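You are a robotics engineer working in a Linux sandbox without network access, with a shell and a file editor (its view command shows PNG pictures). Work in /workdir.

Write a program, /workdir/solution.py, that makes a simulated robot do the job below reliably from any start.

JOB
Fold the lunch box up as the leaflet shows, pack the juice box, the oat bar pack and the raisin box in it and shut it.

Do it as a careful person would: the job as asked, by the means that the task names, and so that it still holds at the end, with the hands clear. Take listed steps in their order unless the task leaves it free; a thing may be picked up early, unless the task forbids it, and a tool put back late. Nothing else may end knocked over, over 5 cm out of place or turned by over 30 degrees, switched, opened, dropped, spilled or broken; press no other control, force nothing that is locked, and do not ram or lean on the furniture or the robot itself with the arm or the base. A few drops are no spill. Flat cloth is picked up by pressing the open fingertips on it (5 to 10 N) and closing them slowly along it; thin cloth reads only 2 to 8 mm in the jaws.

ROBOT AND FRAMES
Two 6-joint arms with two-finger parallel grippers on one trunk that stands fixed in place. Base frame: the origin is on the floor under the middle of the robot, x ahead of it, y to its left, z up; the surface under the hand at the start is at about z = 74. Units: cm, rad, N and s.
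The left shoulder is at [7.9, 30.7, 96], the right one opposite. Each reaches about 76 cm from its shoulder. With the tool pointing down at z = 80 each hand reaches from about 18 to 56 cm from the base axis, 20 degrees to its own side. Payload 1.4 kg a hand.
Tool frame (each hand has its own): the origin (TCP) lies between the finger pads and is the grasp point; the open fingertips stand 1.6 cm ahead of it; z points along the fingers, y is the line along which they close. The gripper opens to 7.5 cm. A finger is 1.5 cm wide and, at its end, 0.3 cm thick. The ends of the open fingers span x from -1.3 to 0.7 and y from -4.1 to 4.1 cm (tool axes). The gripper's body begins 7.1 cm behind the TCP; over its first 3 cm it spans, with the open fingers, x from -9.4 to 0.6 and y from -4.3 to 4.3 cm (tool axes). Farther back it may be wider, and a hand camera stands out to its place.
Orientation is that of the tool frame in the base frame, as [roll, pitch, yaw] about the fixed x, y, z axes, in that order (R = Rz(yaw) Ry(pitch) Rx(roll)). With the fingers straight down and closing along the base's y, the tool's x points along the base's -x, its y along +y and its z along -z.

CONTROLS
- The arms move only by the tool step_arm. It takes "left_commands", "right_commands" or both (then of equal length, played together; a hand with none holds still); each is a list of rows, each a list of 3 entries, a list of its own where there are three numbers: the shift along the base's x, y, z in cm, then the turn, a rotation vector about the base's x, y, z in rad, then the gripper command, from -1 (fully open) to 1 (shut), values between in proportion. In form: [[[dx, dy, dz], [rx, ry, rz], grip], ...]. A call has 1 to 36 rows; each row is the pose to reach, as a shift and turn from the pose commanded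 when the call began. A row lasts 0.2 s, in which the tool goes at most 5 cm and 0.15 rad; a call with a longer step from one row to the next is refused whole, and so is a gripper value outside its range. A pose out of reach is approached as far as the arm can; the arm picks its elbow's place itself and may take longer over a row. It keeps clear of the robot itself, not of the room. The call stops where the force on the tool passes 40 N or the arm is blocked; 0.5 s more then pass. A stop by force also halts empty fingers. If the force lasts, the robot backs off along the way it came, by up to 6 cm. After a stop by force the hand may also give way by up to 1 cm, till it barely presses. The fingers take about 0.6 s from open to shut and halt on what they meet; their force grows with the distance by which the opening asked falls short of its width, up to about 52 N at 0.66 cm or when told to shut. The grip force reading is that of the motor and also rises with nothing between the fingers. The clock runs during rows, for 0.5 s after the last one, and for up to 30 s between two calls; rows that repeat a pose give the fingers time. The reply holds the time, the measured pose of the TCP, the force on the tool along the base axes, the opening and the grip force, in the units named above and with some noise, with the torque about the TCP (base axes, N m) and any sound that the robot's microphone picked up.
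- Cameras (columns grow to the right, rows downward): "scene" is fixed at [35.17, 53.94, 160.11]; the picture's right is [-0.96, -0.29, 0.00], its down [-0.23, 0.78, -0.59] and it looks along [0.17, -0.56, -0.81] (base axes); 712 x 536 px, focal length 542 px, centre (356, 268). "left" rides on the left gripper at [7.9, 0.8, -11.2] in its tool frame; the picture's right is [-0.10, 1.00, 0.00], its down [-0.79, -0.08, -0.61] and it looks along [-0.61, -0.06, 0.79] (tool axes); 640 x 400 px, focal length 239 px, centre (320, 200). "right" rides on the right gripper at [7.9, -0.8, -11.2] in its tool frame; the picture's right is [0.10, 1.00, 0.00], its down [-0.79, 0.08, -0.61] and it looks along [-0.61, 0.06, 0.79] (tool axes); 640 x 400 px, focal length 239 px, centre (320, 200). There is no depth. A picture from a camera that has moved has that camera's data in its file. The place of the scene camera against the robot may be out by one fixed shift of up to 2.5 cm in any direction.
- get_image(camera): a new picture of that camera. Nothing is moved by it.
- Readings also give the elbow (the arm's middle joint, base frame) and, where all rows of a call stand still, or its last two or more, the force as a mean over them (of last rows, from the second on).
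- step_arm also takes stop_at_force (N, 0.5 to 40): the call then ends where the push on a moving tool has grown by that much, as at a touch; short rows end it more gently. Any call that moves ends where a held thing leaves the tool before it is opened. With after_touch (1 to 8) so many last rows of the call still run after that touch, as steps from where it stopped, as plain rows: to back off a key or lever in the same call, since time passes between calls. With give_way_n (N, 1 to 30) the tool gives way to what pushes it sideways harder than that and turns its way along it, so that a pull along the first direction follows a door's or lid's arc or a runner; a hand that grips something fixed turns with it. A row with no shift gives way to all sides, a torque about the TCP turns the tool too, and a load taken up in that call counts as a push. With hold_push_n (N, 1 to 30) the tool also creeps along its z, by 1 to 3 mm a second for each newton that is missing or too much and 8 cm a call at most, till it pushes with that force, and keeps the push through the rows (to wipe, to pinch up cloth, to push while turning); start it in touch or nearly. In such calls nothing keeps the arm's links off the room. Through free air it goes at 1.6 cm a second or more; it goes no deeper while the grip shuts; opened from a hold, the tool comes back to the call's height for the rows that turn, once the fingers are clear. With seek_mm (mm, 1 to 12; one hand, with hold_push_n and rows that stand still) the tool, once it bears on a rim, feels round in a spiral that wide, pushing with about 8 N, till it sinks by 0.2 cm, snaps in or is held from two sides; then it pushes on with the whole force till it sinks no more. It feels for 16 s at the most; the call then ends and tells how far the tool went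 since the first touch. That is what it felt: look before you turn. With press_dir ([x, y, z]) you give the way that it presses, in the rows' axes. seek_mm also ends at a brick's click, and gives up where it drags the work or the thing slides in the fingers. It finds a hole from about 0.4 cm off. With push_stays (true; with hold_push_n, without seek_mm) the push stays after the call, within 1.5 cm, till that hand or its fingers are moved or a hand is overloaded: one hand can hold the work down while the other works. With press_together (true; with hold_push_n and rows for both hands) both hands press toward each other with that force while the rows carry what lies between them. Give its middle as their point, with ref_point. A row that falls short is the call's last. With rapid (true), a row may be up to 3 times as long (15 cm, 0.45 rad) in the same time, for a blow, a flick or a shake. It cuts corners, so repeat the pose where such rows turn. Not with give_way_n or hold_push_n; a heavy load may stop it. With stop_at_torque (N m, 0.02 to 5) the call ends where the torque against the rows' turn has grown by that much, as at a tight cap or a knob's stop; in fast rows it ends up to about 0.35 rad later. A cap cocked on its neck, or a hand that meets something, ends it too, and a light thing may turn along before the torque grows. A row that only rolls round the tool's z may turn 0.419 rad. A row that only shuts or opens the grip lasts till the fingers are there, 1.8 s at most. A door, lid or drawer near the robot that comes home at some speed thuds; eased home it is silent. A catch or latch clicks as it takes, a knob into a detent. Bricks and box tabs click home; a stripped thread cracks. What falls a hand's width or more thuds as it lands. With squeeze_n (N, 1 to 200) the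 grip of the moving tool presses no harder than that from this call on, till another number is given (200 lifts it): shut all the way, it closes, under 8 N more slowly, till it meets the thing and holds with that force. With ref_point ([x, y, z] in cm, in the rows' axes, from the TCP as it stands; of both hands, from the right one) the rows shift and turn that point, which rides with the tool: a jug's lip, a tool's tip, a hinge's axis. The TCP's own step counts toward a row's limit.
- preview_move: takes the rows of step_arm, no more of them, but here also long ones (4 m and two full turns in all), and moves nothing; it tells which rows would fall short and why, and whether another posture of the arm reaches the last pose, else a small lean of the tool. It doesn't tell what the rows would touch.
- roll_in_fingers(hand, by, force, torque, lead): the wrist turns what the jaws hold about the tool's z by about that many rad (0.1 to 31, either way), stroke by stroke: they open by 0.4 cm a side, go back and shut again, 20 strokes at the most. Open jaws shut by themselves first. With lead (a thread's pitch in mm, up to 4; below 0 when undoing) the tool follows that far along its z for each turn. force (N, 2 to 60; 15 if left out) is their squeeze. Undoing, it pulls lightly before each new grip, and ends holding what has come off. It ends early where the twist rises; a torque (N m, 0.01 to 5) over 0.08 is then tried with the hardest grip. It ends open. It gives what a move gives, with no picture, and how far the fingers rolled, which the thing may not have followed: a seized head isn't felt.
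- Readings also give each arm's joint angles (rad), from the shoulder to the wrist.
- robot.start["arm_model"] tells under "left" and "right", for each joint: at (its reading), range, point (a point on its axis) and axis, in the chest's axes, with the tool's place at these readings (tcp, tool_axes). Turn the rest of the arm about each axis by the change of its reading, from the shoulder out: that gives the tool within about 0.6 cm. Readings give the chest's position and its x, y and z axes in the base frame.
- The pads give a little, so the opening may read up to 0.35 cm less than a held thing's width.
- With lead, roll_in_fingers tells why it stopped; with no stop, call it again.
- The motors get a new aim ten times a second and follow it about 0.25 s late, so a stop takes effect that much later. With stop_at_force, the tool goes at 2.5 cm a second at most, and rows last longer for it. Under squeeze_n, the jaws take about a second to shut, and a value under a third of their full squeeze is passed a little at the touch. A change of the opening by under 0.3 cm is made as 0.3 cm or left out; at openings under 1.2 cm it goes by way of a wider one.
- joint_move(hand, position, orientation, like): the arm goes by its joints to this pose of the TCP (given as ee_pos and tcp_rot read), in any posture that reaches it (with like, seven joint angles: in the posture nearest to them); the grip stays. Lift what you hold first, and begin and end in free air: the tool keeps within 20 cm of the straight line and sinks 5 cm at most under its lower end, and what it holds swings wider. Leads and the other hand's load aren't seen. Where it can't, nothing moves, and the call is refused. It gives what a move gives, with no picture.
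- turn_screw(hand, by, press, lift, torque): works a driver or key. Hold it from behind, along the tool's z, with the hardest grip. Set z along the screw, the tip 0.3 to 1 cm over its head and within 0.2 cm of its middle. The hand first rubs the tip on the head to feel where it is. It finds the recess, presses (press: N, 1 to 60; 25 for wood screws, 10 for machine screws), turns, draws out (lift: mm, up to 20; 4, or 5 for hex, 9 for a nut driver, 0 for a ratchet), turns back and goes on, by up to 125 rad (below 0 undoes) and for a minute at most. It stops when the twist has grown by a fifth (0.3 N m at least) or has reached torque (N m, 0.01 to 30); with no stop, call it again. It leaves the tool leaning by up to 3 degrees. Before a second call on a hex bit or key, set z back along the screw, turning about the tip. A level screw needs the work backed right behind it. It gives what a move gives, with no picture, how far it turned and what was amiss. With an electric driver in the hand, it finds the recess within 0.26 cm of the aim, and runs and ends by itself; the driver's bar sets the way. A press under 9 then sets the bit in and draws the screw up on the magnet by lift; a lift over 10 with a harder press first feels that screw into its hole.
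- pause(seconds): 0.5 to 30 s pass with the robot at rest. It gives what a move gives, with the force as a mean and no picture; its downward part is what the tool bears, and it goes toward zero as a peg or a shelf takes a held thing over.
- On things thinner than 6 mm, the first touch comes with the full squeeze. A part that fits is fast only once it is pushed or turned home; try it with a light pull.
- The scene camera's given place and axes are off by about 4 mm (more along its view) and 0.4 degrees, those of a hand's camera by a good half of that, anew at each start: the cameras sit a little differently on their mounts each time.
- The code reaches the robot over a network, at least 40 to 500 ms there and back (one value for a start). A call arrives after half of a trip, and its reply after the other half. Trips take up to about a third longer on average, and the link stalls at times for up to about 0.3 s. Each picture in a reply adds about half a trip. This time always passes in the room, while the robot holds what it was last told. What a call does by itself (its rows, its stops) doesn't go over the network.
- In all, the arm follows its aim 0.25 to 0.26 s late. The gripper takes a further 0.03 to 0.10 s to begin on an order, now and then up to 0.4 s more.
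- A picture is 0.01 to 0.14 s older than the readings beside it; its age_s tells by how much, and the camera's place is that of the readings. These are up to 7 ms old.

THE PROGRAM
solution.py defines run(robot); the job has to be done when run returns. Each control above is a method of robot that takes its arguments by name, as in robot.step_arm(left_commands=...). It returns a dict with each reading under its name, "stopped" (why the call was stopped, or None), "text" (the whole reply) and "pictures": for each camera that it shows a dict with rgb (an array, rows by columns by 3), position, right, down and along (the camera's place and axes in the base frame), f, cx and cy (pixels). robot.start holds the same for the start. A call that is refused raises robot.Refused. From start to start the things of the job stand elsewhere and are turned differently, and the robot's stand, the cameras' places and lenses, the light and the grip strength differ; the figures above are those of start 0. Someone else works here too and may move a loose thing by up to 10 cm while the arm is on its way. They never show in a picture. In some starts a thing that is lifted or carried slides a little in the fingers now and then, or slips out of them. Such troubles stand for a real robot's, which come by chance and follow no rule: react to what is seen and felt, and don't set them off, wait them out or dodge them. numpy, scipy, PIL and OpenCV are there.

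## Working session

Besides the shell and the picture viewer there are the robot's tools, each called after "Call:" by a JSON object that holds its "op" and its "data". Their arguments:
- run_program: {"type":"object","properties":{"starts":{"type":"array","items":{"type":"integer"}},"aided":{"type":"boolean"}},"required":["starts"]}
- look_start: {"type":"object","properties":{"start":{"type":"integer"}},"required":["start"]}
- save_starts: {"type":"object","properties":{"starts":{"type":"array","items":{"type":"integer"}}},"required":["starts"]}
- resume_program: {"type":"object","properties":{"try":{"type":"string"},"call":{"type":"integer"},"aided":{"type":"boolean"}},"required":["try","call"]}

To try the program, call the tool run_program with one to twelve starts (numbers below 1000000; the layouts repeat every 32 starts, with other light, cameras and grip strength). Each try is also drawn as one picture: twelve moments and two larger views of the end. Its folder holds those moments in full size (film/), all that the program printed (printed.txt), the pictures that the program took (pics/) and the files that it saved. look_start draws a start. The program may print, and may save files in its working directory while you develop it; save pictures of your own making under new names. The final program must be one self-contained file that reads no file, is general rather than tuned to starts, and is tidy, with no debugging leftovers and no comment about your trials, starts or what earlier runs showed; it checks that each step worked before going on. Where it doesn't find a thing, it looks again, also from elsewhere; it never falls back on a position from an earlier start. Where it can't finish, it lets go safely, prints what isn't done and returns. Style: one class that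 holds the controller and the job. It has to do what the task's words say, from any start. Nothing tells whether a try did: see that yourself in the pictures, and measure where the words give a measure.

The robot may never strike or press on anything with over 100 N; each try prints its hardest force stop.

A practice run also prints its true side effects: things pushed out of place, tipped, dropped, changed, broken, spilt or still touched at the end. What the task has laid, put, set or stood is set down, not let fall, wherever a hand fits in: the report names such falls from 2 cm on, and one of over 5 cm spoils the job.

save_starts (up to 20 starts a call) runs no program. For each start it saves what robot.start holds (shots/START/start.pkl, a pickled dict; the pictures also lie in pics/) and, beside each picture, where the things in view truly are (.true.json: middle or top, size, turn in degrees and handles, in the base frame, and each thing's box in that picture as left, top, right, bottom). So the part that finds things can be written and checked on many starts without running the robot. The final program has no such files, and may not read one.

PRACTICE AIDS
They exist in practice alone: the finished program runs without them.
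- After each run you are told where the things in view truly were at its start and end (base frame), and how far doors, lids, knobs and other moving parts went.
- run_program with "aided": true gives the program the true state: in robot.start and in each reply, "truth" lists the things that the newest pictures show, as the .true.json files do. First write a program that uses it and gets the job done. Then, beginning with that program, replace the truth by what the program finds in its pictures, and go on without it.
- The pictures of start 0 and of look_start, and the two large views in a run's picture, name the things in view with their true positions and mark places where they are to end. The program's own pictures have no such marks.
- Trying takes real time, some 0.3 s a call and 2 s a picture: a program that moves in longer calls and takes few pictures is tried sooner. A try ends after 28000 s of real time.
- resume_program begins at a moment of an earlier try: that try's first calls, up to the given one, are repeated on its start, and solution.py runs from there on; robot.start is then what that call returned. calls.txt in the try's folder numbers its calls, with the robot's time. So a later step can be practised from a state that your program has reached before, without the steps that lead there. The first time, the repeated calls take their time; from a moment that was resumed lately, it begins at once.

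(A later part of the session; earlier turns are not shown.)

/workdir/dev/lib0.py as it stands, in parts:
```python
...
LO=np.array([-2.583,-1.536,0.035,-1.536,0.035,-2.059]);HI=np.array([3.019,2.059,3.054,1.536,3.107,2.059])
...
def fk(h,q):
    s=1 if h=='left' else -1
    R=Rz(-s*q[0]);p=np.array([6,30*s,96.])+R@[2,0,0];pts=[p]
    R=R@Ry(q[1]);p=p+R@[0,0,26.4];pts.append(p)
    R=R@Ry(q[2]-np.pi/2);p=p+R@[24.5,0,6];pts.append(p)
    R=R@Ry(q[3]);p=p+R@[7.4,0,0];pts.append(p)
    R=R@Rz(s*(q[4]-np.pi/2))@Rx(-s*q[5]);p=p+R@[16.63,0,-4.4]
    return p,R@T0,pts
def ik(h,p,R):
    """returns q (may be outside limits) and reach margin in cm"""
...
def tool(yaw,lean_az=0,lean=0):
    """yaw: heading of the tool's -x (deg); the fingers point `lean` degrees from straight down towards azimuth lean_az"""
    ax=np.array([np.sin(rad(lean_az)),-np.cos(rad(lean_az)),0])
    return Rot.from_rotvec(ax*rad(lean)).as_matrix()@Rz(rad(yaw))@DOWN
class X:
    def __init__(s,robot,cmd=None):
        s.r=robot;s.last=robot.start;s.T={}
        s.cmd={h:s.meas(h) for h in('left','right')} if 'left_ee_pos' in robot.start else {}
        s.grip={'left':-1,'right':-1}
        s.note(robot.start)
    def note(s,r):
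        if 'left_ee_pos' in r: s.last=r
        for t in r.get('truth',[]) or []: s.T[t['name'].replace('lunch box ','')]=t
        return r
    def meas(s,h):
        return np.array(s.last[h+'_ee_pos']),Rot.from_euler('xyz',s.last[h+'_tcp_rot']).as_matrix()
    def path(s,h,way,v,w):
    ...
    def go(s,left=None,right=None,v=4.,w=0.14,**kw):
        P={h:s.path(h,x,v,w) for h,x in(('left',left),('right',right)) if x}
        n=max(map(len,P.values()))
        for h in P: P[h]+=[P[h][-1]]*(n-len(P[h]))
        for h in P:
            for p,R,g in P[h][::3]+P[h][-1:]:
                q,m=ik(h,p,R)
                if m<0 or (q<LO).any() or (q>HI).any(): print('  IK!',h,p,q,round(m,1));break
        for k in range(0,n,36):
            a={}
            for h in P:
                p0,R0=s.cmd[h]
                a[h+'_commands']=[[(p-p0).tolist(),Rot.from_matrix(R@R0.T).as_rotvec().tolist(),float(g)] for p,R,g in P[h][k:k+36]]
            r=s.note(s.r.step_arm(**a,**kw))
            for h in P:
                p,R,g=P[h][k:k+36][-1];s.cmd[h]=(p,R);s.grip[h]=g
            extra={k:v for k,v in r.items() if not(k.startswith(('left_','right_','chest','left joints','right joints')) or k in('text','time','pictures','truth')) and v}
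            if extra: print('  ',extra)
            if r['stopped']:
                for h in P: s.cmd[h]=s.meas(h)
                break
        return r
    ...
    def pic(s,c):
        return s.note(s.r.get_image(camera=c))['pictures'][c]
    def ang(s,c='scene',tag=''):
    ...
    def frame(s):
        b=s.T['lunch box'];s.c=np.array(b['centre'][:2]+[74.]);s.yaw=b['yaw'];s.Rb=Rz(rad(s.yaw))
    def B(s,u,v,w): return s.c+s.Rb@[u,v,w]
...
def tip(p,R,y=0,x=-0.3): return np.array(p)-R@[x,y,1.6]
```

Call:
{"op": "run_program", "data": {"starts": [6], "aided": true}}

```text
start 6: the program ran to its end; ended at 12 s after 10 calls; force stops 0; side effects: none; picture: runs/010_start6/film.png
truly, at the start (base frame, cm): lunch box middle [37.6, 10.2, 74.1], turned -1.0 degrees; juice box middle [51.6, -23.3, 75.5], turned -148.0 degrees; lunch box inside top [37.6, 10.3, 74.2], turned -1.0 degrees; oat bar pack middle [35.7, -11.0, 75.0], turned 86.0 degrees; raisin box middle [65.8, -5.1, 75.0], turned 175.0 degrees; lunch box left side middle [25.9, 10.5, 74.1], turned to -0.0 degrees (shut 90.0, open 0.0); lunch box left back ear middle [26.1, 19.9, 74.1], turned to 0.0 degrees (shut 90.0, open 0.0); lunch box back wall middle [37.8, 20.0, 74.1], turned to -0.0 degrees (shut 90.0, open 0.0); lunch box left front ear middle [25.7, 1.1, 74.1], turned to -0.0 degrees (shut 90.0, open 0.0); lunch box front wall middle [37.4, 0.4, 74.1], turned to -0.0 degrees (shut 90.0, open 0.0); lunch box wall top middle [37.3, -2.9, 74.1], turned to -0.0 degrees (shut 90.0, open 0.0); lunch box right side middle [49.3, 10.0, 74.1], turned to -0.0 degrees (shut 90.0, open 0.0); lunch box inner wall middle [37.2, -6.2, 74.1], turned to -0.0 degrees (shut 90.0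, open 0.0); lunch box left lid wing middle [27.4, 30.1, 74.1], turned to 0.0 degrees (shut 90.0, open 0.0); lunch box lid middle [38.0, 29.5, 74.1], turned to -0.0 degrees (shut 90.0, open 0.0); lunch box right back ear middle [49.5, 19.4, 74.1], turned to 0.0 degrees (shut 90.0, open 0.0)
truly, at the end (base frame, cm): lunch box middle [37.6, 10.2, 74.1], turned -1.0 degrees; juice box middle [51.6, -23.3, 75.5], turned -148.0 degrees; lunch box inside top [37.6, 10.3, 74.2], turned -1.0 degrees; oat bar pack middle [35.7, -11.0, 75.0], turned 86.0 degrees; raisin box middle [65.8, -5.1, 75.0], turned 175.0 degrees; lunch box left side middle [25.9, 10.5, 74.1], turned to -0.0 degrees (shut 90.0, open 0.0); lunch box front wall middle [37.4, 0.4, 74.1], turned to -0.0 degrees (shut 90.0, open 0.0); lunch box left front ear middle [25.7, 1.1, 74.1], turned to -0.0 degrees (shut 90.0, open 0.0); lunch box inner wall middle [37.2, -6.2, 74.1], turned to -0.0 degrees (shut 90.0, open 0.0); lunch box wall top middle [37.3, -2.9, 74.1], turned to -0.0 degrees (shut 90.0, open 0.0); lunch box left back ear middle [26.1, 19.9, 74.1], turned to 0.0 degrees (shut 90.0, open 0.0); lunch box back wall middle [37.8, 20.0, 74.1], turned to -0.0 degrees (shut 90.0, open 0.0); lunch box right side middle [49.3, 10.0, 74.1], turned to -0.0 degrees (shut 90.0, open 0.0); lunch box right front ear middle [49.1, 0.6, 74.1], turned to -0.0 degrees (shut 90.0, open 0.0); lunch box right back ear middle [49.5, 19.4, 74.1], turned to 0.0 degrees (shut 90.0, open 0.0); lunch box lid middle [38.0, 29.5, 74.1], turned to -0.0 degrees (shut 90.0, open 0.0)
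truly, parts that move: lunch box left side turns from 90 (shut) to 0 (open) degrees: -0 at the start, -0 to -0 on the way, -0 at the end; lunch box left back ear turns from 90 (shut) to 0 (open) degrees: 0 at the start, 0 to 0 on the way, 0 at the end; lunch box back wall turns from 90 (shut) to 0 (open) degrees: -0 at the start, -0 to -0 on the way, -0 at the end; lunch box left front ear turns from 90 (shut) to 0 (open) degrees: -0 at the start, -0 to -0 on the way, -0 at the end; lunch box front wall turns from 90 (shut) to 0 (open) degrees: -0 at the start, -0 to -0 on the way, -0 at the end; lunch box wall top turns from 90 (shut) to 0 (open) degrees: -0 at the start, -0 to -0 on the way, -0 at the end; lunch box right side turns from 90 (shut) to 0 (open) degrees: -0 at the start, -0 to -0 on the way, -0 at the end; lunch box inner wall turns from 90 (shut) to 0 (open) degrees: -0 at the start, -0 to -0 on the way, -0 at the end
 l cmd [32.  6. 90.] err [-0.25  0.31  0.07] rot [-0.2  0.1 -0.1] F [-0.8, 1.6, -0.1] w 7.49
 r cmd [ 34. -11.  93.] err [0.26 0.18 0.14] rot [ 0.2 -0.3 -0.1] F [-0.7, 0.1, 1.5] w 0.0
 l cmd [32.  6. 90.] err [ 0.08  0.17 -0.11] rot [0.2 0.2 0.4] F [-0.5, 0.8, -0.1] w 0.0
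 l cmd [32.  6. 90.] err [ 0.02  0.1  -0.12] rot [0.2 0.2 0.2] F [1.2, -0.8, -0.5] w 7.49
 l cmd [32.  6. 90.] err [-0.08 -0.05  0.09] rot [-0.1 -0.2 -0.4] F [-3.9, 3.0, -0.9] w 7.49
```

```bash
cd /workdir; ./mont -1 3 1
```

```text
(no output)
```

View /workdir/dev/v.png

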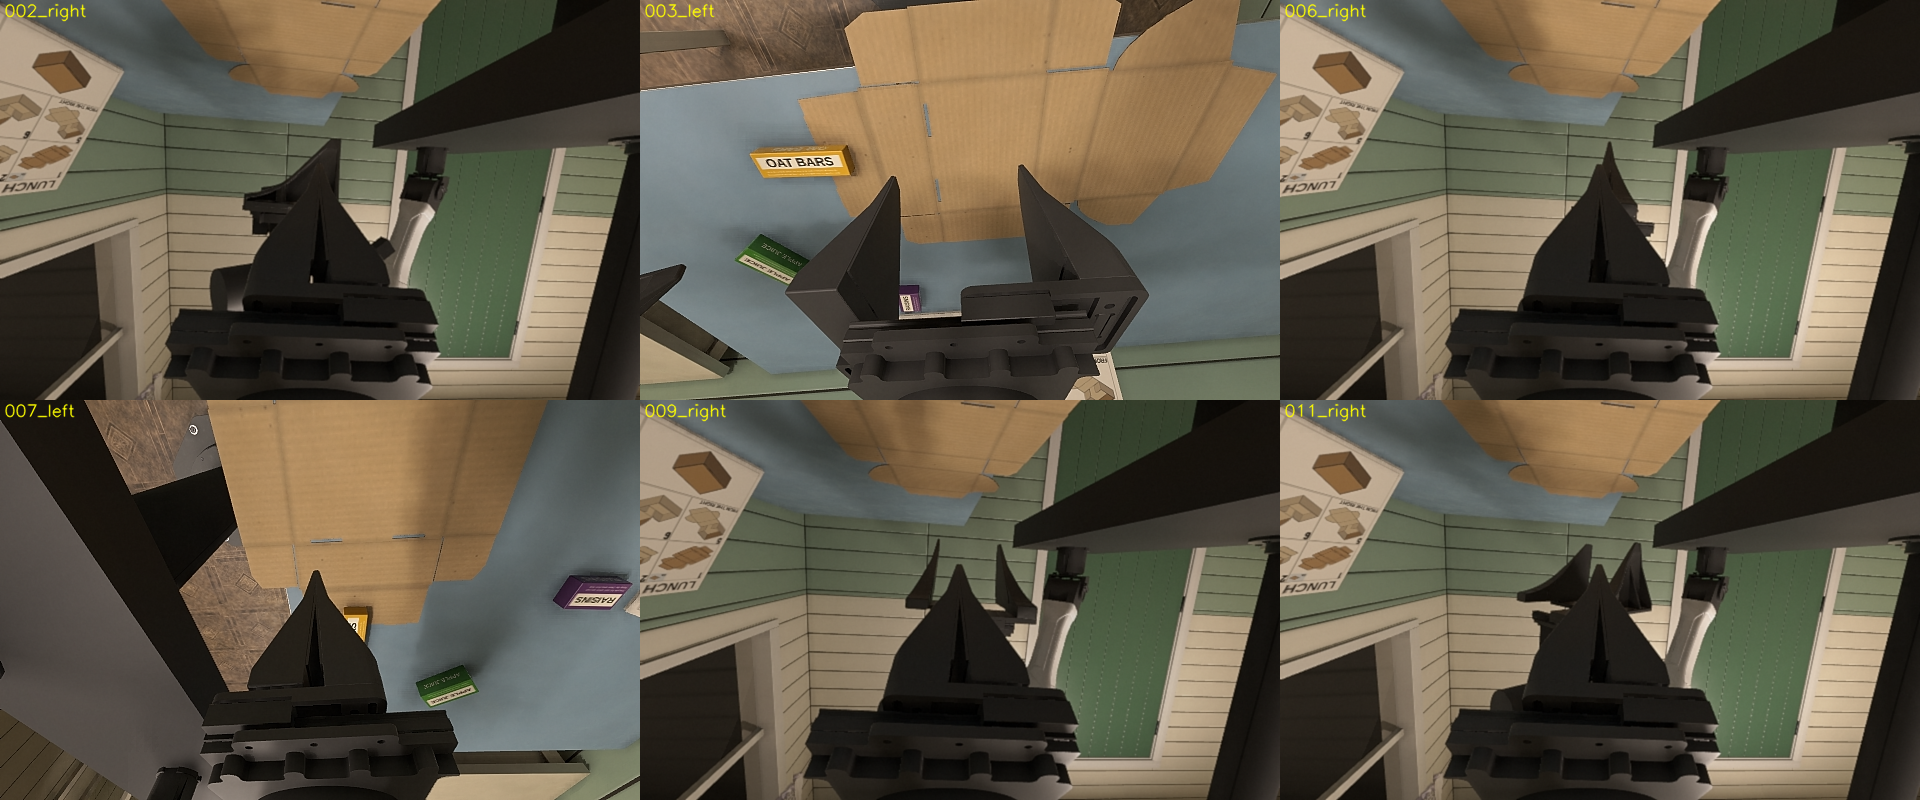

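```bash
cd /workdir; cat > dev/e4.py <<'E'
import cv2
def run(robot):
    x=X(robot);out=[]
    def shot(ax):
        d=x.pic('right');p,R=x.meas('left');S=22
        a,z=np.meshgrid(np.arange(-13,13,1/S),np.arange(-24,4,1/S))
        P=p+a[...,None]*R[:,ax]+z[...,None]*R[:,2]-d['position']
        if ax==1:P=P-2*R[:,0]
        w=P@d['along'];im=cv2.remap(d['rgb'],(d['cx']+d['f']*(P@d['right'])/w-.5).astype('f'),(d['cy']+d['f']*(P@d['down'])/w-.5).astype('f'),cv2.INTER_CUBIC)
        im=((im/255.)**.55*255).astype(np.uint8)
        for k in range(-12,13,2):
            for j in range(-22,4,2): cv2.circle(im,((k+13)*S,(j+24)*S),3 if k==0 or j==0 else 1,(255,0,0),-1)
        out.append(im)
    Rr=tool(90,90,66)
    x.go(left=[([34,8,82],tool(0),1)],right=[([32,-25,95],Rr,-1),([37,-9,91],Rr,-1)]);shot(0)
    x.go(left=[([37,10,82],tool(-90),1)]);shot(1)
    x.go(left=[([37,10,82],tool(-90),-1)]);shot(1)
    Image.fromarray(np.hstack(out)).save('fing.png')
E
./mk e4
```

```text
(no output)
```

Call:
{"op": "run_program", "data": {"starts": [6]}}

```text
start 6: the program ran to its end; ended at 9 s after 6 calls; force stops 0; side effects: none; picture: runs/011_start6/film.png
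truly, at the start (base frame, cm): lunch box middle [37.6, 10.2, 74.1], turned -1.0 degrees; juice box middle [51.6, -23.3, 75.5], turned -148.0 degrees; lunch box inside top [37.6, 10.3, 74.2], turned -1.0 degrees; oat bar pack middle [35.7, -11.0, 75.0], turned 86.0 degrees; raisin box middle [65.8, -5.1, 75.0], turned 175.0 degrees; lunch box left side middle [25.9, 10.5, 74.1], turned to -0.0 degrees (shut 90.0, open 0.0); lunch box left back ear middle [26.1, 19.9, 74.1], turned to 0.0 degrees (shut 90.0, open 0.0); lunch box back wall middle [37.8, 20.0, 74.1], turned to -0.0 degrees (shut 90.0, open 0.0); lunch box left front ear middle [25.7, 1.1, 74.1], turned to -0.0 degrees (shut 90.0, open 0.0); lunch box front wall middle [37.4, 0.4, 74.1], turned to -0.0 degrees (shut 90.0, open 0.0); lunch box wall top middle [37.3, -2.9, 74.1], turned to -0.0 degrees (shut 90.0, open 0.0); lunch box right side middle [49.3, 10.0, 74.1], turned to -0.0 degrees (shut 90.0, open 0.0); lunch box inner wall middle [37.2, -6.2, 74.1], turned to -0.0 degrees (shut 90.0, open 0.0); lunch box left lid wing middle [27.4, 30.1, 74.1], turned to 0.0 degrees (shut 90.0, open 0.0); lunch box lid middle [38.0, 29.5, 74.1], turned to -0.0 degrees (shut 90.0, open 0.0); lunch box right back ear middle [49.5, 19.4, 74.1], turned to 0.0 degrees (shut 90.0, open 0.0)
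truly, at the end (base frame, cm): lunch box middle [37.6, 10.2, 74.1], turned -1.0 degrees; juice box middle [51.6, -23.3, 75.5], turned -148.0 degrees; lunch box inside top [37.6, 10.3, 74.2], turned -1.0 degrees; oat bar pack middle [35.7, -11.0, 75.0], turned 86.0 degrees; raisin box middle [65.8, -5.1, 75.0], turned 175.0 degrees; lunch box back wall middle [37.8, 20.0, 74.1], turned to -0.0 degrees (shut 90.0, open 0.0); lunch box front wall middle [37.4, 0.4, 74.1], turned to -0.0 degrees (shut 90.0, open 0.0); lunch box left side middle [25.9, 10.5, 74.1], turned to -0.0 degrees (shut 90.0, open 0.0); lunch box right side middle [49.3, 10.0, 74.1], turned to -0.0 degrees (shut 90.0, open 0.0); lunch box wall top middle [37.3, -2.9, 74.1], turned to -0.0 degrees (shut 90.0, open 0.0); lunch box left back ear middle [26.1, 19.9, 74.1], turned to 0.0 degrees (shut 90.0, open 0.0); lunch box right back ear middle [49.5, 19.4, 74.1], turned to 0.0 degrees (shut 90.0, open 0.0); lunch box left front ear middle [25.7, 1.1, 74.1], turned to -0.0 degrees (shut 90.0, open 0.0); lunch box right front ear middle [49.1, 0.6, 74.1], turned to -0.0 degrees (shut 90.0, open 0.0); lunch box inner wall middle [37.2, -6.2, 74.1], turned to -0.0 degrees (shut 90.0, open 0.0); lunch box lid middle [38.0, 29.5, 74.1], turned to -0.0 degrees (shut 90.0, open 0.0)
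truly, parts that move: lunch box left side turns from 90 (shut) to 0 (open) degrees: -0 at the start, -0 to -0 on the way, -0 at the end; lunch box left back ear turns from 90 (shut) to 0 (open) degrees: 0 at the start, 0 to 0 on the way, 0 at the end; lunch box back wall turns from 90 (shut) to 0 (open) degrees: -0 at the start, -0 to -0 on the way, -0 at the end; lunch box left front ear turns from 90 (shut) to 0 (open) degrees: -0 at the start, -0 to -0 on the way, -0 at the end; lunch box front wall turns from 90 (shut) to 0 (open) degrees: -0 at the start, -0 to -0 on the way, -0 at the end; lunch box wall top turns from 90 (shut) to 0 (open) degrees: -0 at the start, -0 to -0 on the way, -0 at the end; lunch box right side turns from 90 (shut) to 0 (open) degrees: -0 at the start, -0 to -0 on the way, -0 at the end; lunch box inner wall turns from 90 (shut) to 0 (open) degrees: -0 at the start, -0 to -0 on the way, -0 at the end
   {'right hand out of reach, approached as far as the arm can': 'row 14 (row 14: joint 6 at its end (1 is at the shoulder); short by 0.6 cm and 0.07 rad)'}
```

```bash
cd /workdir; ./mont -1 1 1 fing
```

```text
(no output)
```

View /workdir/dev/v.png

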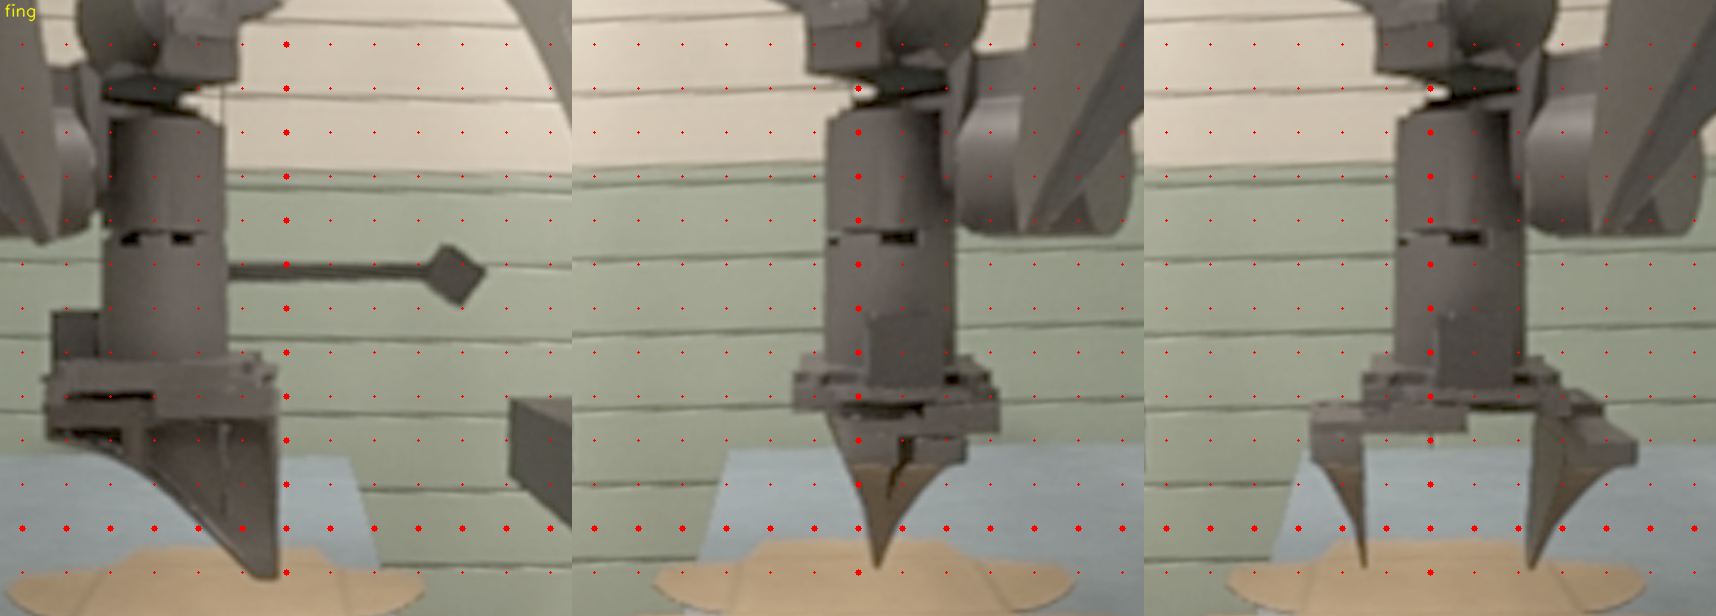

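```bash
cd /workdir
ls runs/009*/pics | tr '\n' ' '; ./mont 9 2 1 34 39 57 58
```

```text
040_left.json 040_left.png 041_left.json 041_left.png 044_left.json 044_left.png 047_left.json 047_left.png 049_left.json 049_left.png 052_left.json 052_left.png 055_left.json 055_left.png 058_left.json 058_left.png 061_left.json 061_left.png 064_left.json 064_left.png 067_left.json 067_left.png 068_scene.json 068_scene.png 071_left.json 071_left.png Traceback (most recent call last):
  File "/workdir/./mont", line 10, in <module>
    f=(glob.glob(f'{run}/pics/{int(n):03d}_*.png') if n.isdigit() else glob.glob(f'{run}/pics/{n}.png')+glob.glob(f'{run}/{n}*.png')+glob.glob(f'{run}/{n}*.jpg'))[0]
      ~~~~~~~~~~~~~~~~~~~~~~~~~~~~~~~~~~~~~~~~~~~~~~~~~~~~~~~~~~~~~~~~~~~~~~~~~~~~~~~~~~~~~~~~~~~~~~~~~~~~~~~~~~~~~~~~~~~~~~~~~~~~~~~~~~~~~~~~~~~~~~~~~~~~~~~~~~~~^^^
IndexError: list index out of range
```

```bash
cd /workdir; cat runs/009*/pics/047_left.json; ./mont 9 2 1 41 47 67 68:0,100,640,500
```

```text
{"position": [41.98, 6.72, 90.26], "right": [-0.2234, 0.9748, -0.0048], "down": [0.7756, 0.1807, 0.6048], "along": [0.5903, 0.1314, -0.7964], "f": 239.1, "cx": 320.0, "cy": 200.0, "age_s": 0.024}
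```

View /workdir/dev/v.png

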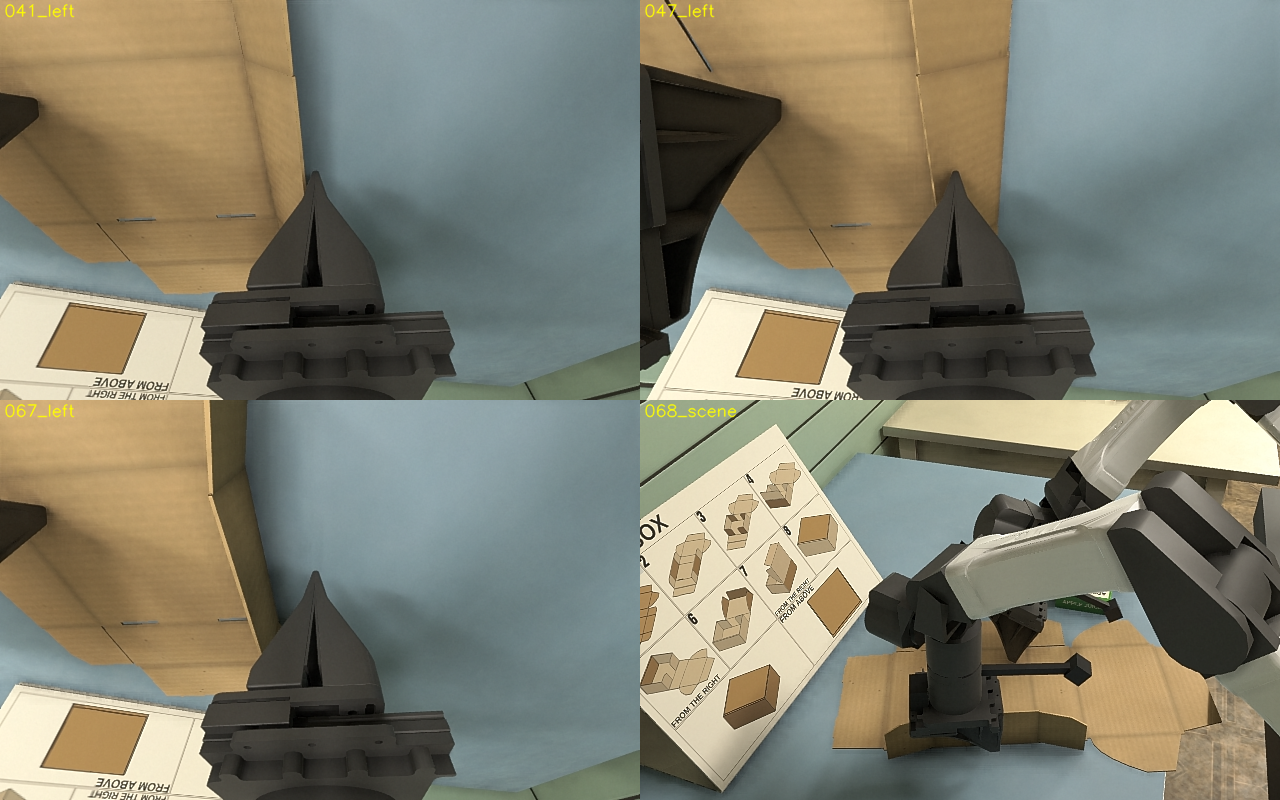

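```bash
cd /workdir
python3 - <<'E'
s=open('/workdir/dev/lib0.py').read()
s=s.replace("s.note(robot.start)\n","s.note(robot.start);s.log=[]\n")
s=s.replace("            if r['stopped']:","            s.log.append(dict(kind='move',cmd=dict(s.cmd),r={k:v for k,v in r.items() if k not in('text','truth','pictures')}))\n            if r['stopped']:")
s=s.replace("        return s.note(s.r.get_image(camera=c))['pictures'][c]","""        r=s.note(s.r.get_image(camera=c));d=r['pictures'][c]
        s.log.append(dict(kind='pic',cam=c,pic=d,truth=dict(s.T),r={k:v for k,v in s.last.items() if k not in('text','truth','pictures')}))
        return d
    def save(s):
        import pickle;pickle.dump(s.log,open('log.pkl','wb'))""")
open('/workdir/dev/lib0.py','w').write(s)
E
cat > dev/e5.py <<'E'
def run(robot):
    x=X(robot);x.frame();rng=np.random.default_rng(1)
    home={'left':([25,38,98],tool(0)),'right':([25,-38,98],tool(0))}
    x.go(left=[home['left']],right=[home['right']]);x.pic('scene')
    for h,sg in(('left',1),('right',-1)):
        n=0
        while n<14:
            p=np.array([rng.uniform(30,52),rng.uniform(-6,24),rng.uniform(82,90)])
            az=np.degrees(np.arctan2(p[1]-30*sg,p[0]-6))
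            R=tool(az+rng.uniform(-100,100),az+rng.uniform(-90,90),rng.uniform(0,30))
            q,m=ik(h,p,R)
            if m<1 or (q<LO+.1).any() or (q>HI-.1).any() or (p+R@[9,0,-11])[0]<24: continue
            p0,R0=x.cmd[h];q0=ik(h,p0,R0)[0]
            x.go(**{h:[fk(h,q0+(q-q0)*t)[:2]+(-1 if n%2 else 1,) for t in np.linspace(.2,1,5)]});x.pic(h);n+=1
        q0=q;q=ik(h,*home[h])[0]
        x.go(**{h:[fk(h,q0+(q-q0)*t)[:2] for t in np.linspace(.2,1,5)]})
    # stiffness data
    R=tool(-45,-45,15)
    x.go(left=[(tip(x.B(0,0,5),R),R,1)]);x.pic('left')
    for d in([0,0,0],[0,0,-1],[0,0,-2],[0,0,-3],[1,0,-3],[0,1,-3],[-1,0,-3],[0,-1,-3],[0,0,-4]):
        x.go(left=[(tip(x.B(0,0,0),R)+d,R)],v=1)
        if d[2]in(-1,-4) or d[1]:x.pic('left')
    x.go(left=[(tip(x.B(0,0,5),R),R,1)]);x.pic('left')
    x.save()
E
./mk e5
```

```text
(no output)
```

Call:
{"op": "run_program", "data": {"starts": [6,22], "aided": true}}

```text
start 6: the program ran to its end; ended at 121 s after 77 calls; force stops 0; side effects: none; picture: runs/012_start6/film.png
truly, at the start (base frame, cm): lunch box middle [37.6, 10.2, 74.1], turned -1.0 degrees; juice box middle [51.6, -23.3, 75.5], turned -148.0 degrees; lunch box inside top [37.6, 10.3, 74.2], turned -1.0 degrees; oat bar pack middle [35.7, -11.0, 75.0], turned 86.0 degrees; raisin box middle [65.8, -5.1, 75.0], turned 175.0 degrees; lunch box left side middle [25.9, 10.5, 74.1], turned to -0.0 degrees (shut 90.0, open 0.0); lunch box left back ear middle [26.1, 19.9, 74.1], turned to 0.0 degrees (shut 90.0, open 0.0); lunch box back wall middle [37.8, 20.0, 74.1], turned to -0.0 degrees (shut 90.0, open 0.0); lunch box left front ear middle [25.7, 1.1, 74.1], turned to -0.0 degrees (shut 90.0, open 0.0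); lunch box front wall middle [37.4, 0.4, 74.1], turned to -0.0 degrees (shut 90.0, open 0.0); lunch box wall top middle [37.3, -2.9, 74.1], turned to -0.0 degrees (shut 90.0, open 0.0); lunch box right side middle [49.3, 10.0, 74.1], turned to -0.0 degrees (shut 90.0, open 0.0); lunch box inner wall middle [37.2, -6.2, 74.1], turned to -0.0 degrees (shut 90.0, open 0.0); lunch box left lid wing middle [27.4, 30.1, 74.1], turned to 0.0 degrees (shut 90.0, open 0.0); lunch box lid middle [38.0, 29.5, 74.1], turned to -0.0 degrees (shut 90.0, open 0.0); lunch box right back ear middle [49.5, 19.4, 74.1], turned to 0.0 degrees (shut 90.0, open 0.0)
truly, at the end (base frame, cm): lunch box middle [37.6, 10.2, 74.1], turned -1.0 degrees; juice box middle [51.6, -23.3, 75.5], turned -148.0 degrees; lunch box inside top [37.6, 10.3, 74.2], turned -1.0 degrees; oat bar pack middle [35.7, -11.0, 75.0], turned 86.0 degrees; raisin box middle [65.8, -5.1, 75.0], turned 175.0 degrees; lunch box back wall middle [37.8, 20.0, 74.1], turned to 0.1 degrees (shut 90.0, open 0.0); lunch box front wall middle [37.4, 0.4, 74.1], turned to 0.0 degrees (shut 90.0, open 0.0); lunch box left side middle [25.9, 10.5, 74.1], turned to 0.2 degrees (shut 90.0, open 0.0); lunch box right side middle [49.3, 10.0, 74.1], turned to 0.1 degrees (shut 90.0, open 0.0); lunch box left back ear middle [26.1, 19.9, 74.1], turned to 0.1 degrees (shut 90.0, open 0.0); lunch box wall top middle [37.3, -2.9, 74.1], turned to -0.0 degrees (shut 90.0, open 0.0); lunch box right back ear middle [49.5, 19.4, 74.1], turned to 0.1 degrees (shut 90.0, open 0.0); lunch box left front ear middle [25.7, 1.1, 74.1], turned to -0.0 degrees (shut 90.0, open 0.0); lunch box right front ear middle [49.1, 0.6, 74.1], turned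 to -0.0 degrees (shut 90.0, open 0.0); lunch box inner wall middle [37.3, -6.2, 74.1], turned to -0.0 degrees (shut 90.0, open 0.0); lunch box lid middle [38.0, 29.5, 74.1], turned to -0.1 degrees (shut 90.0, open 0.0)
truly, parts that move: lunch box left side turns from 90 (shut) to 0 (open) degrees: -0 at the start, -0 to 0.2 on the way, 0.2 at the end; lunch box left back ear turns from 90 (shut) to 0 (open) degrees: 0 at the start, 0 to 0.1 on the way, 0.1 at the end; lunch box back wall turns from 90 (shut) to 0 (open) degrees: -0 at the start, -0 to 0.1 on the way, 0.1 at the end; lunch box left front ear turns from 90 (shut) to 0 (open) degrees: -0 at the start, -0 to -0 on the way, -0 at the end; lunch box front wall turns from 90 (shut) to 0 (open) degrees: -0 at the start, -0 to -0 on the way, 0 at the end; lunch box wall top turns from 90 (shut) to 0 (open) degrees: -0 at the start, -0 to -0 on the way, -0 at the end; lunch box right side turns from 90 (shut) to 0 (open) degrees: -0 at the start, -0 to 0.1 on the way, 0.1 at the end; lunch box inner wall turns from 90 (shut) to 0 (open) degrees: -0 at the start, -0 to -0 on the way, -0 at the end

start 22: the program ran to its end; ended at 126 s after 77 calls; force stops 0; side effects: none; picture: runs/012_start22/film.png
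truly, at the start (base frame, cm): lunch box middle [38.9, 14.1, 74.1], turned 13.0 degrees; juice box middle [52.2, -18.5, 75.5], turned -35.0 degrees; lunch box inside top [38.9, 14.2, 74.2], turned 13.0 degrees; oat bar pack middle [36.4, -24.3, 74.9], turned -127.0 degrees; raisin box middle [22.9, -16.9, 75.0], turned 37.0 degrees; lunch box left side middle [27.5, 11.4, 74.1], turned to -0.0 degrees (shut 90.0, open 0.0); lunch box left front ear middle [29.6, 2.3, 74.1], turned to -0.0 degrees (shut 90.0, open 0.0); lunch box left back ear middle [25.4, 20.6, 74.1], turned to 0.0 degrees (shut 90.0, open 0.0); lunch box front wall middle [41.1, 4.5, 74.1], turned to -0.0 degrees (shut 90.0, open 0.0); lunch box back wall middle [36.7, 23.6, 74.1], turned to -0.0 degrees (shut 90.0, open 0.0); lunch box wall top middle [41.9, 1.2, 74.1], turned to -0.0 degrees (shut 90.0, open 0.0); lunch box inner wall middle [42.6, -2.0, 74.1], turned to -0.0 degrees (shut 90.0, open 0.0); lunch box right side middle [50.3, 16.7, 74.1], turned to -0.0 degrees (shut 90.0, open 0.0); lunch box left lid wing middle [24.2, 30.8, 74.1], turned to 0.0 degrees (shut 90.0, open 0.0); lunch box lid middle [34.6, 32.8, 74.1], turned to 0.0 degrees (shut 90.0, open 0.0); lunch box right front ear middle [52.4, 7.5, 74.1], turned to -0.0 degrees (shut 90.0, open 0.0)
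truly, at the end (base frame, cm): lunch box middle [38.9, 14.1, 74.1], turned 13.0 degrees; juice box middle [52.2, -18.5, 75.5], turned -35.0 degrees; lunch box inside top [38.9, 14.2, 74.2], turned 13.0 degrees; oat bar pack middle [36.4, -24.3, 74.9], turned -127.0 degrees; raisin box middle [22.9, -16.9, 75.0], turned 37.0 degrees; lunch box back wall middle [36.7, 23.6, 74.1], turned to 0.0 degrees (shut 90.0, open 0.0); lunch box front wall middle [41.1, 4.5, 74.1], turned to 0.0 degrees (shut 90.0, open 0.0); lunch box left side middle [27.5, 11.4, 74.1], turned to 0.1 degrees (shut 90.0, open 0.0); lunch box right side middle [50.3, 16.7, 74.1], turned to 0.1 degrees (shut 90.0, open 0.0); lunch box left back ear middle [25.4, 20.6, 74.1], turned to 0.1 degrees (shut 90.0, open 0.0); lunch box right back ear middle [48.2, 25.8, 74.1], turned to 0.1 degrees (shut 90.0, open 0.0); lunch box wall top middle [41.9, 1.2, 74.1], turned to -0.0 degrees (shut 90.0, open 0.0); lunch box left front ear middle [29.6, 2.3, 74.1], turned to -0.0 degrees (shut 90.0, open 0.0); lunch box right front ear middle [52.4, 7.5, 74.1], turned to -0.0 degrees (shut 90.0, open 0.0); lunch box lid middle [34.6, 32.8, 74.1], turned to -0.0 degrees (shut 90.0, open 0.0); lunch box inner wall middle [42.6, -2.0, 74.1], turned to -0.0 degrees (shut 90.0, open 0.0)
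truly, parts that move: lunch box left side turns from 90 (shut) to 0 (open) degrees: -0 at the start, -0 to 0.1 on the way, 0.1 at the end; lunch box left front ear turns from 90 (shut) to 0 (open) degrees: -0 at the start, -0 to -0 on the way, -0 at the end; lunch box left back ear turns from 90 (shut) to 0 (open) degrees: 0 at the start, 0 to 0.1 on the way, 0.1 at the end; lunch box front wall turns from 90 (shut) to 0 (open) degrees: -0 at the start, -0 to -0 on the way, 0 at the end; lunch box back wall turns from 90 (shut) to 0 (open) degrees: -0 at the start, -0 to 0.1 on the way, 0 at the end; lunch box wall top turns from 90 (shut) to 0 (open) degrees: -0 at the start, -0 to -0 on the way, -0 at the end; lunch box inner wall turns from 90 (shut) to 0 (open) degrees: -0 at the start, -0 to -0 on the way, -0 at the end; lunch box right side turns from 90 (shut) to 0 (open) degrees: -0 at the start, -0 to 0.1 on the way, 0.1 at the end
```

```bash
ls /workdir/runs | tail -2
```

```text
012_start22
012_start6
```

```bash
cd /workdir; cat > dev/stiff.py <<'E'
import pickle,sys;sys.path.insert(0,'dev')
from lib0 import *
def jac(h,q):
    p,R,_=fk(h,q);J=np.zeros((6,6))
    for i in range(6):
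        d=np.zeros(6);d[i]=1e-4;p1,R1,_=fk(h,q+d);J[:3,i]=(p1-p)/1e-2;J[3:,i]=Rot.from_matrix(R1@R.T).as_rotvec()/1e-4
    return J
for run in['012_start6','012_start22']:
  L=pickle.load(open(f'runs/{run}/log.pkl','rb'));A=[];B=[]
  for e in L:
    if e['kind']!='move':continue
    h='left';r=e['r'];q=np.array(r[h+'_joint angles'])[[0,1,3,4,5,6]];qc=ik(h,*e['cmd'][h])[0]
    tau=-jac(h,q).T@np.r_[r[h+'_wrist_force'],r[h+'_wrist_torque']];A.append(qc-q);B.append(tau)
  A=np.array(A);B=np.array(B)
  print(np.hstack([np.degrees(A),B])[-10:]);print('K',(A*B).sum(0)/(A*A).sum(0),'free dq std deg',np.degrees(A[:15]).std(0))
E
python3 dev/stiff.py
```

```text
[[ 0.12  0.96  0.   -0.59 -0.08 -0.04  0.05  0.73  0.15 -0.19  0.04 -0.05]
 [ 0.12  2.5   0.29 -2.25 -0.08 -0.16 -0.09  2.48  0.2  -0.83  0.03 -0.04]
 [ 0.12  3.92  0.61 -4.11 -0.08 -0.04  0.11  4.5   0.71 -1.24 -0.1  -0.05]
 [ 0.01  5.44  0.79 -5.86 -0.08 -0.16 -0.14  7.03  1.65 -1.5   0.06 -0.1 ]
 [-0.29  5.22  0.82 -7.63  0.01 -0.77 -0.28  6.59  1.4  -1.67  0.09 -0.12]
 [-0.43  5.02  1.54 -5.83  0.67 -0.95 -0.71  7.05  3.04 -0.51  0.35 -0.18]
 [ 0.45  4.95  1.72 -5.43 -0.55  0.26  0.11  7.17  2.92 -0.58 -0.07 -0.  ]
 [ 0.4   5.16  1.1  -7.33 -1.35  0.43  0.24  6.64  1.16 -1.84 -0.22  0.  ]
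 [-0.4   6.15  2.36 -9.29 -1.39 -0.56 -0.35  9.8   4.05 -0.92 -0.02 -0.09]
 [ 0.01 -0.32 -0.18  0.19 -0.48 -0.04 -0.19 -0.59 -0.71 -0.3   0.07 -0.06]]
K [18.74 75.93 99.28 10.16  4.06 12.13] free dq std deg [0.22 0.41 0.32 0.28 0.28 0.28]
[[ 0.07  1.05  0.18 -0.75 -0.3  -0.31 -0.32  1.55  0.99  0.13  0.12 -0.05]
 [ 0.01  2.45  0.36 -2.5  -0.3  -0.31  0.17  2.91  0.85 -0.53 -0.13 -0.03]
 [ 0.07  3.96  0.68 -4.28 -0.41 -0.31  0.34  5.29  1.62 -0.92 -0.18 -0.01]
 [ 0.01  5.46  0.92 -6.13 -0.41 -0.31 -0.01  6.89  1.47 -1.65 -0.08 -0.08]
 [-0.26  5.12  1.12 -8.17 -0.46 -0.84 -0.54  6.56  1.62 -1.54  0.18 -0.22]
 [-0.59  5.02  1.93 -6.57  0.15 -1.33 -0.31  7.2   3.41 -0.35  0.17 -0.17]
 [ 0.32  5.03  2.03 -5.72 -0.93 -0.02 -0.03  7.12  2.9  -0.67 -0.09 -0.  ]
 [ 0.29  5.14  1.2  -7.35 -2.12  0.22  0.39  6.81  1.62 -1.56 -0.39  0.03]
 [-0.39  6.32  2.26 -9.37 -1.79 -0.77 -0.58  9.18  3.47 -1.12  0.05 -0.17]
 [-0.22 -0.28 -0.48  0.26 -0.75 -0.31  0.   -0.72 -0.51 -0.04 -0.04  0.01]]
K [24.06 75.91 79.34  9.27  5.17  9.18] free dq std deg [0.17 0.4  0.43 0.36 0.26 0.26]
```

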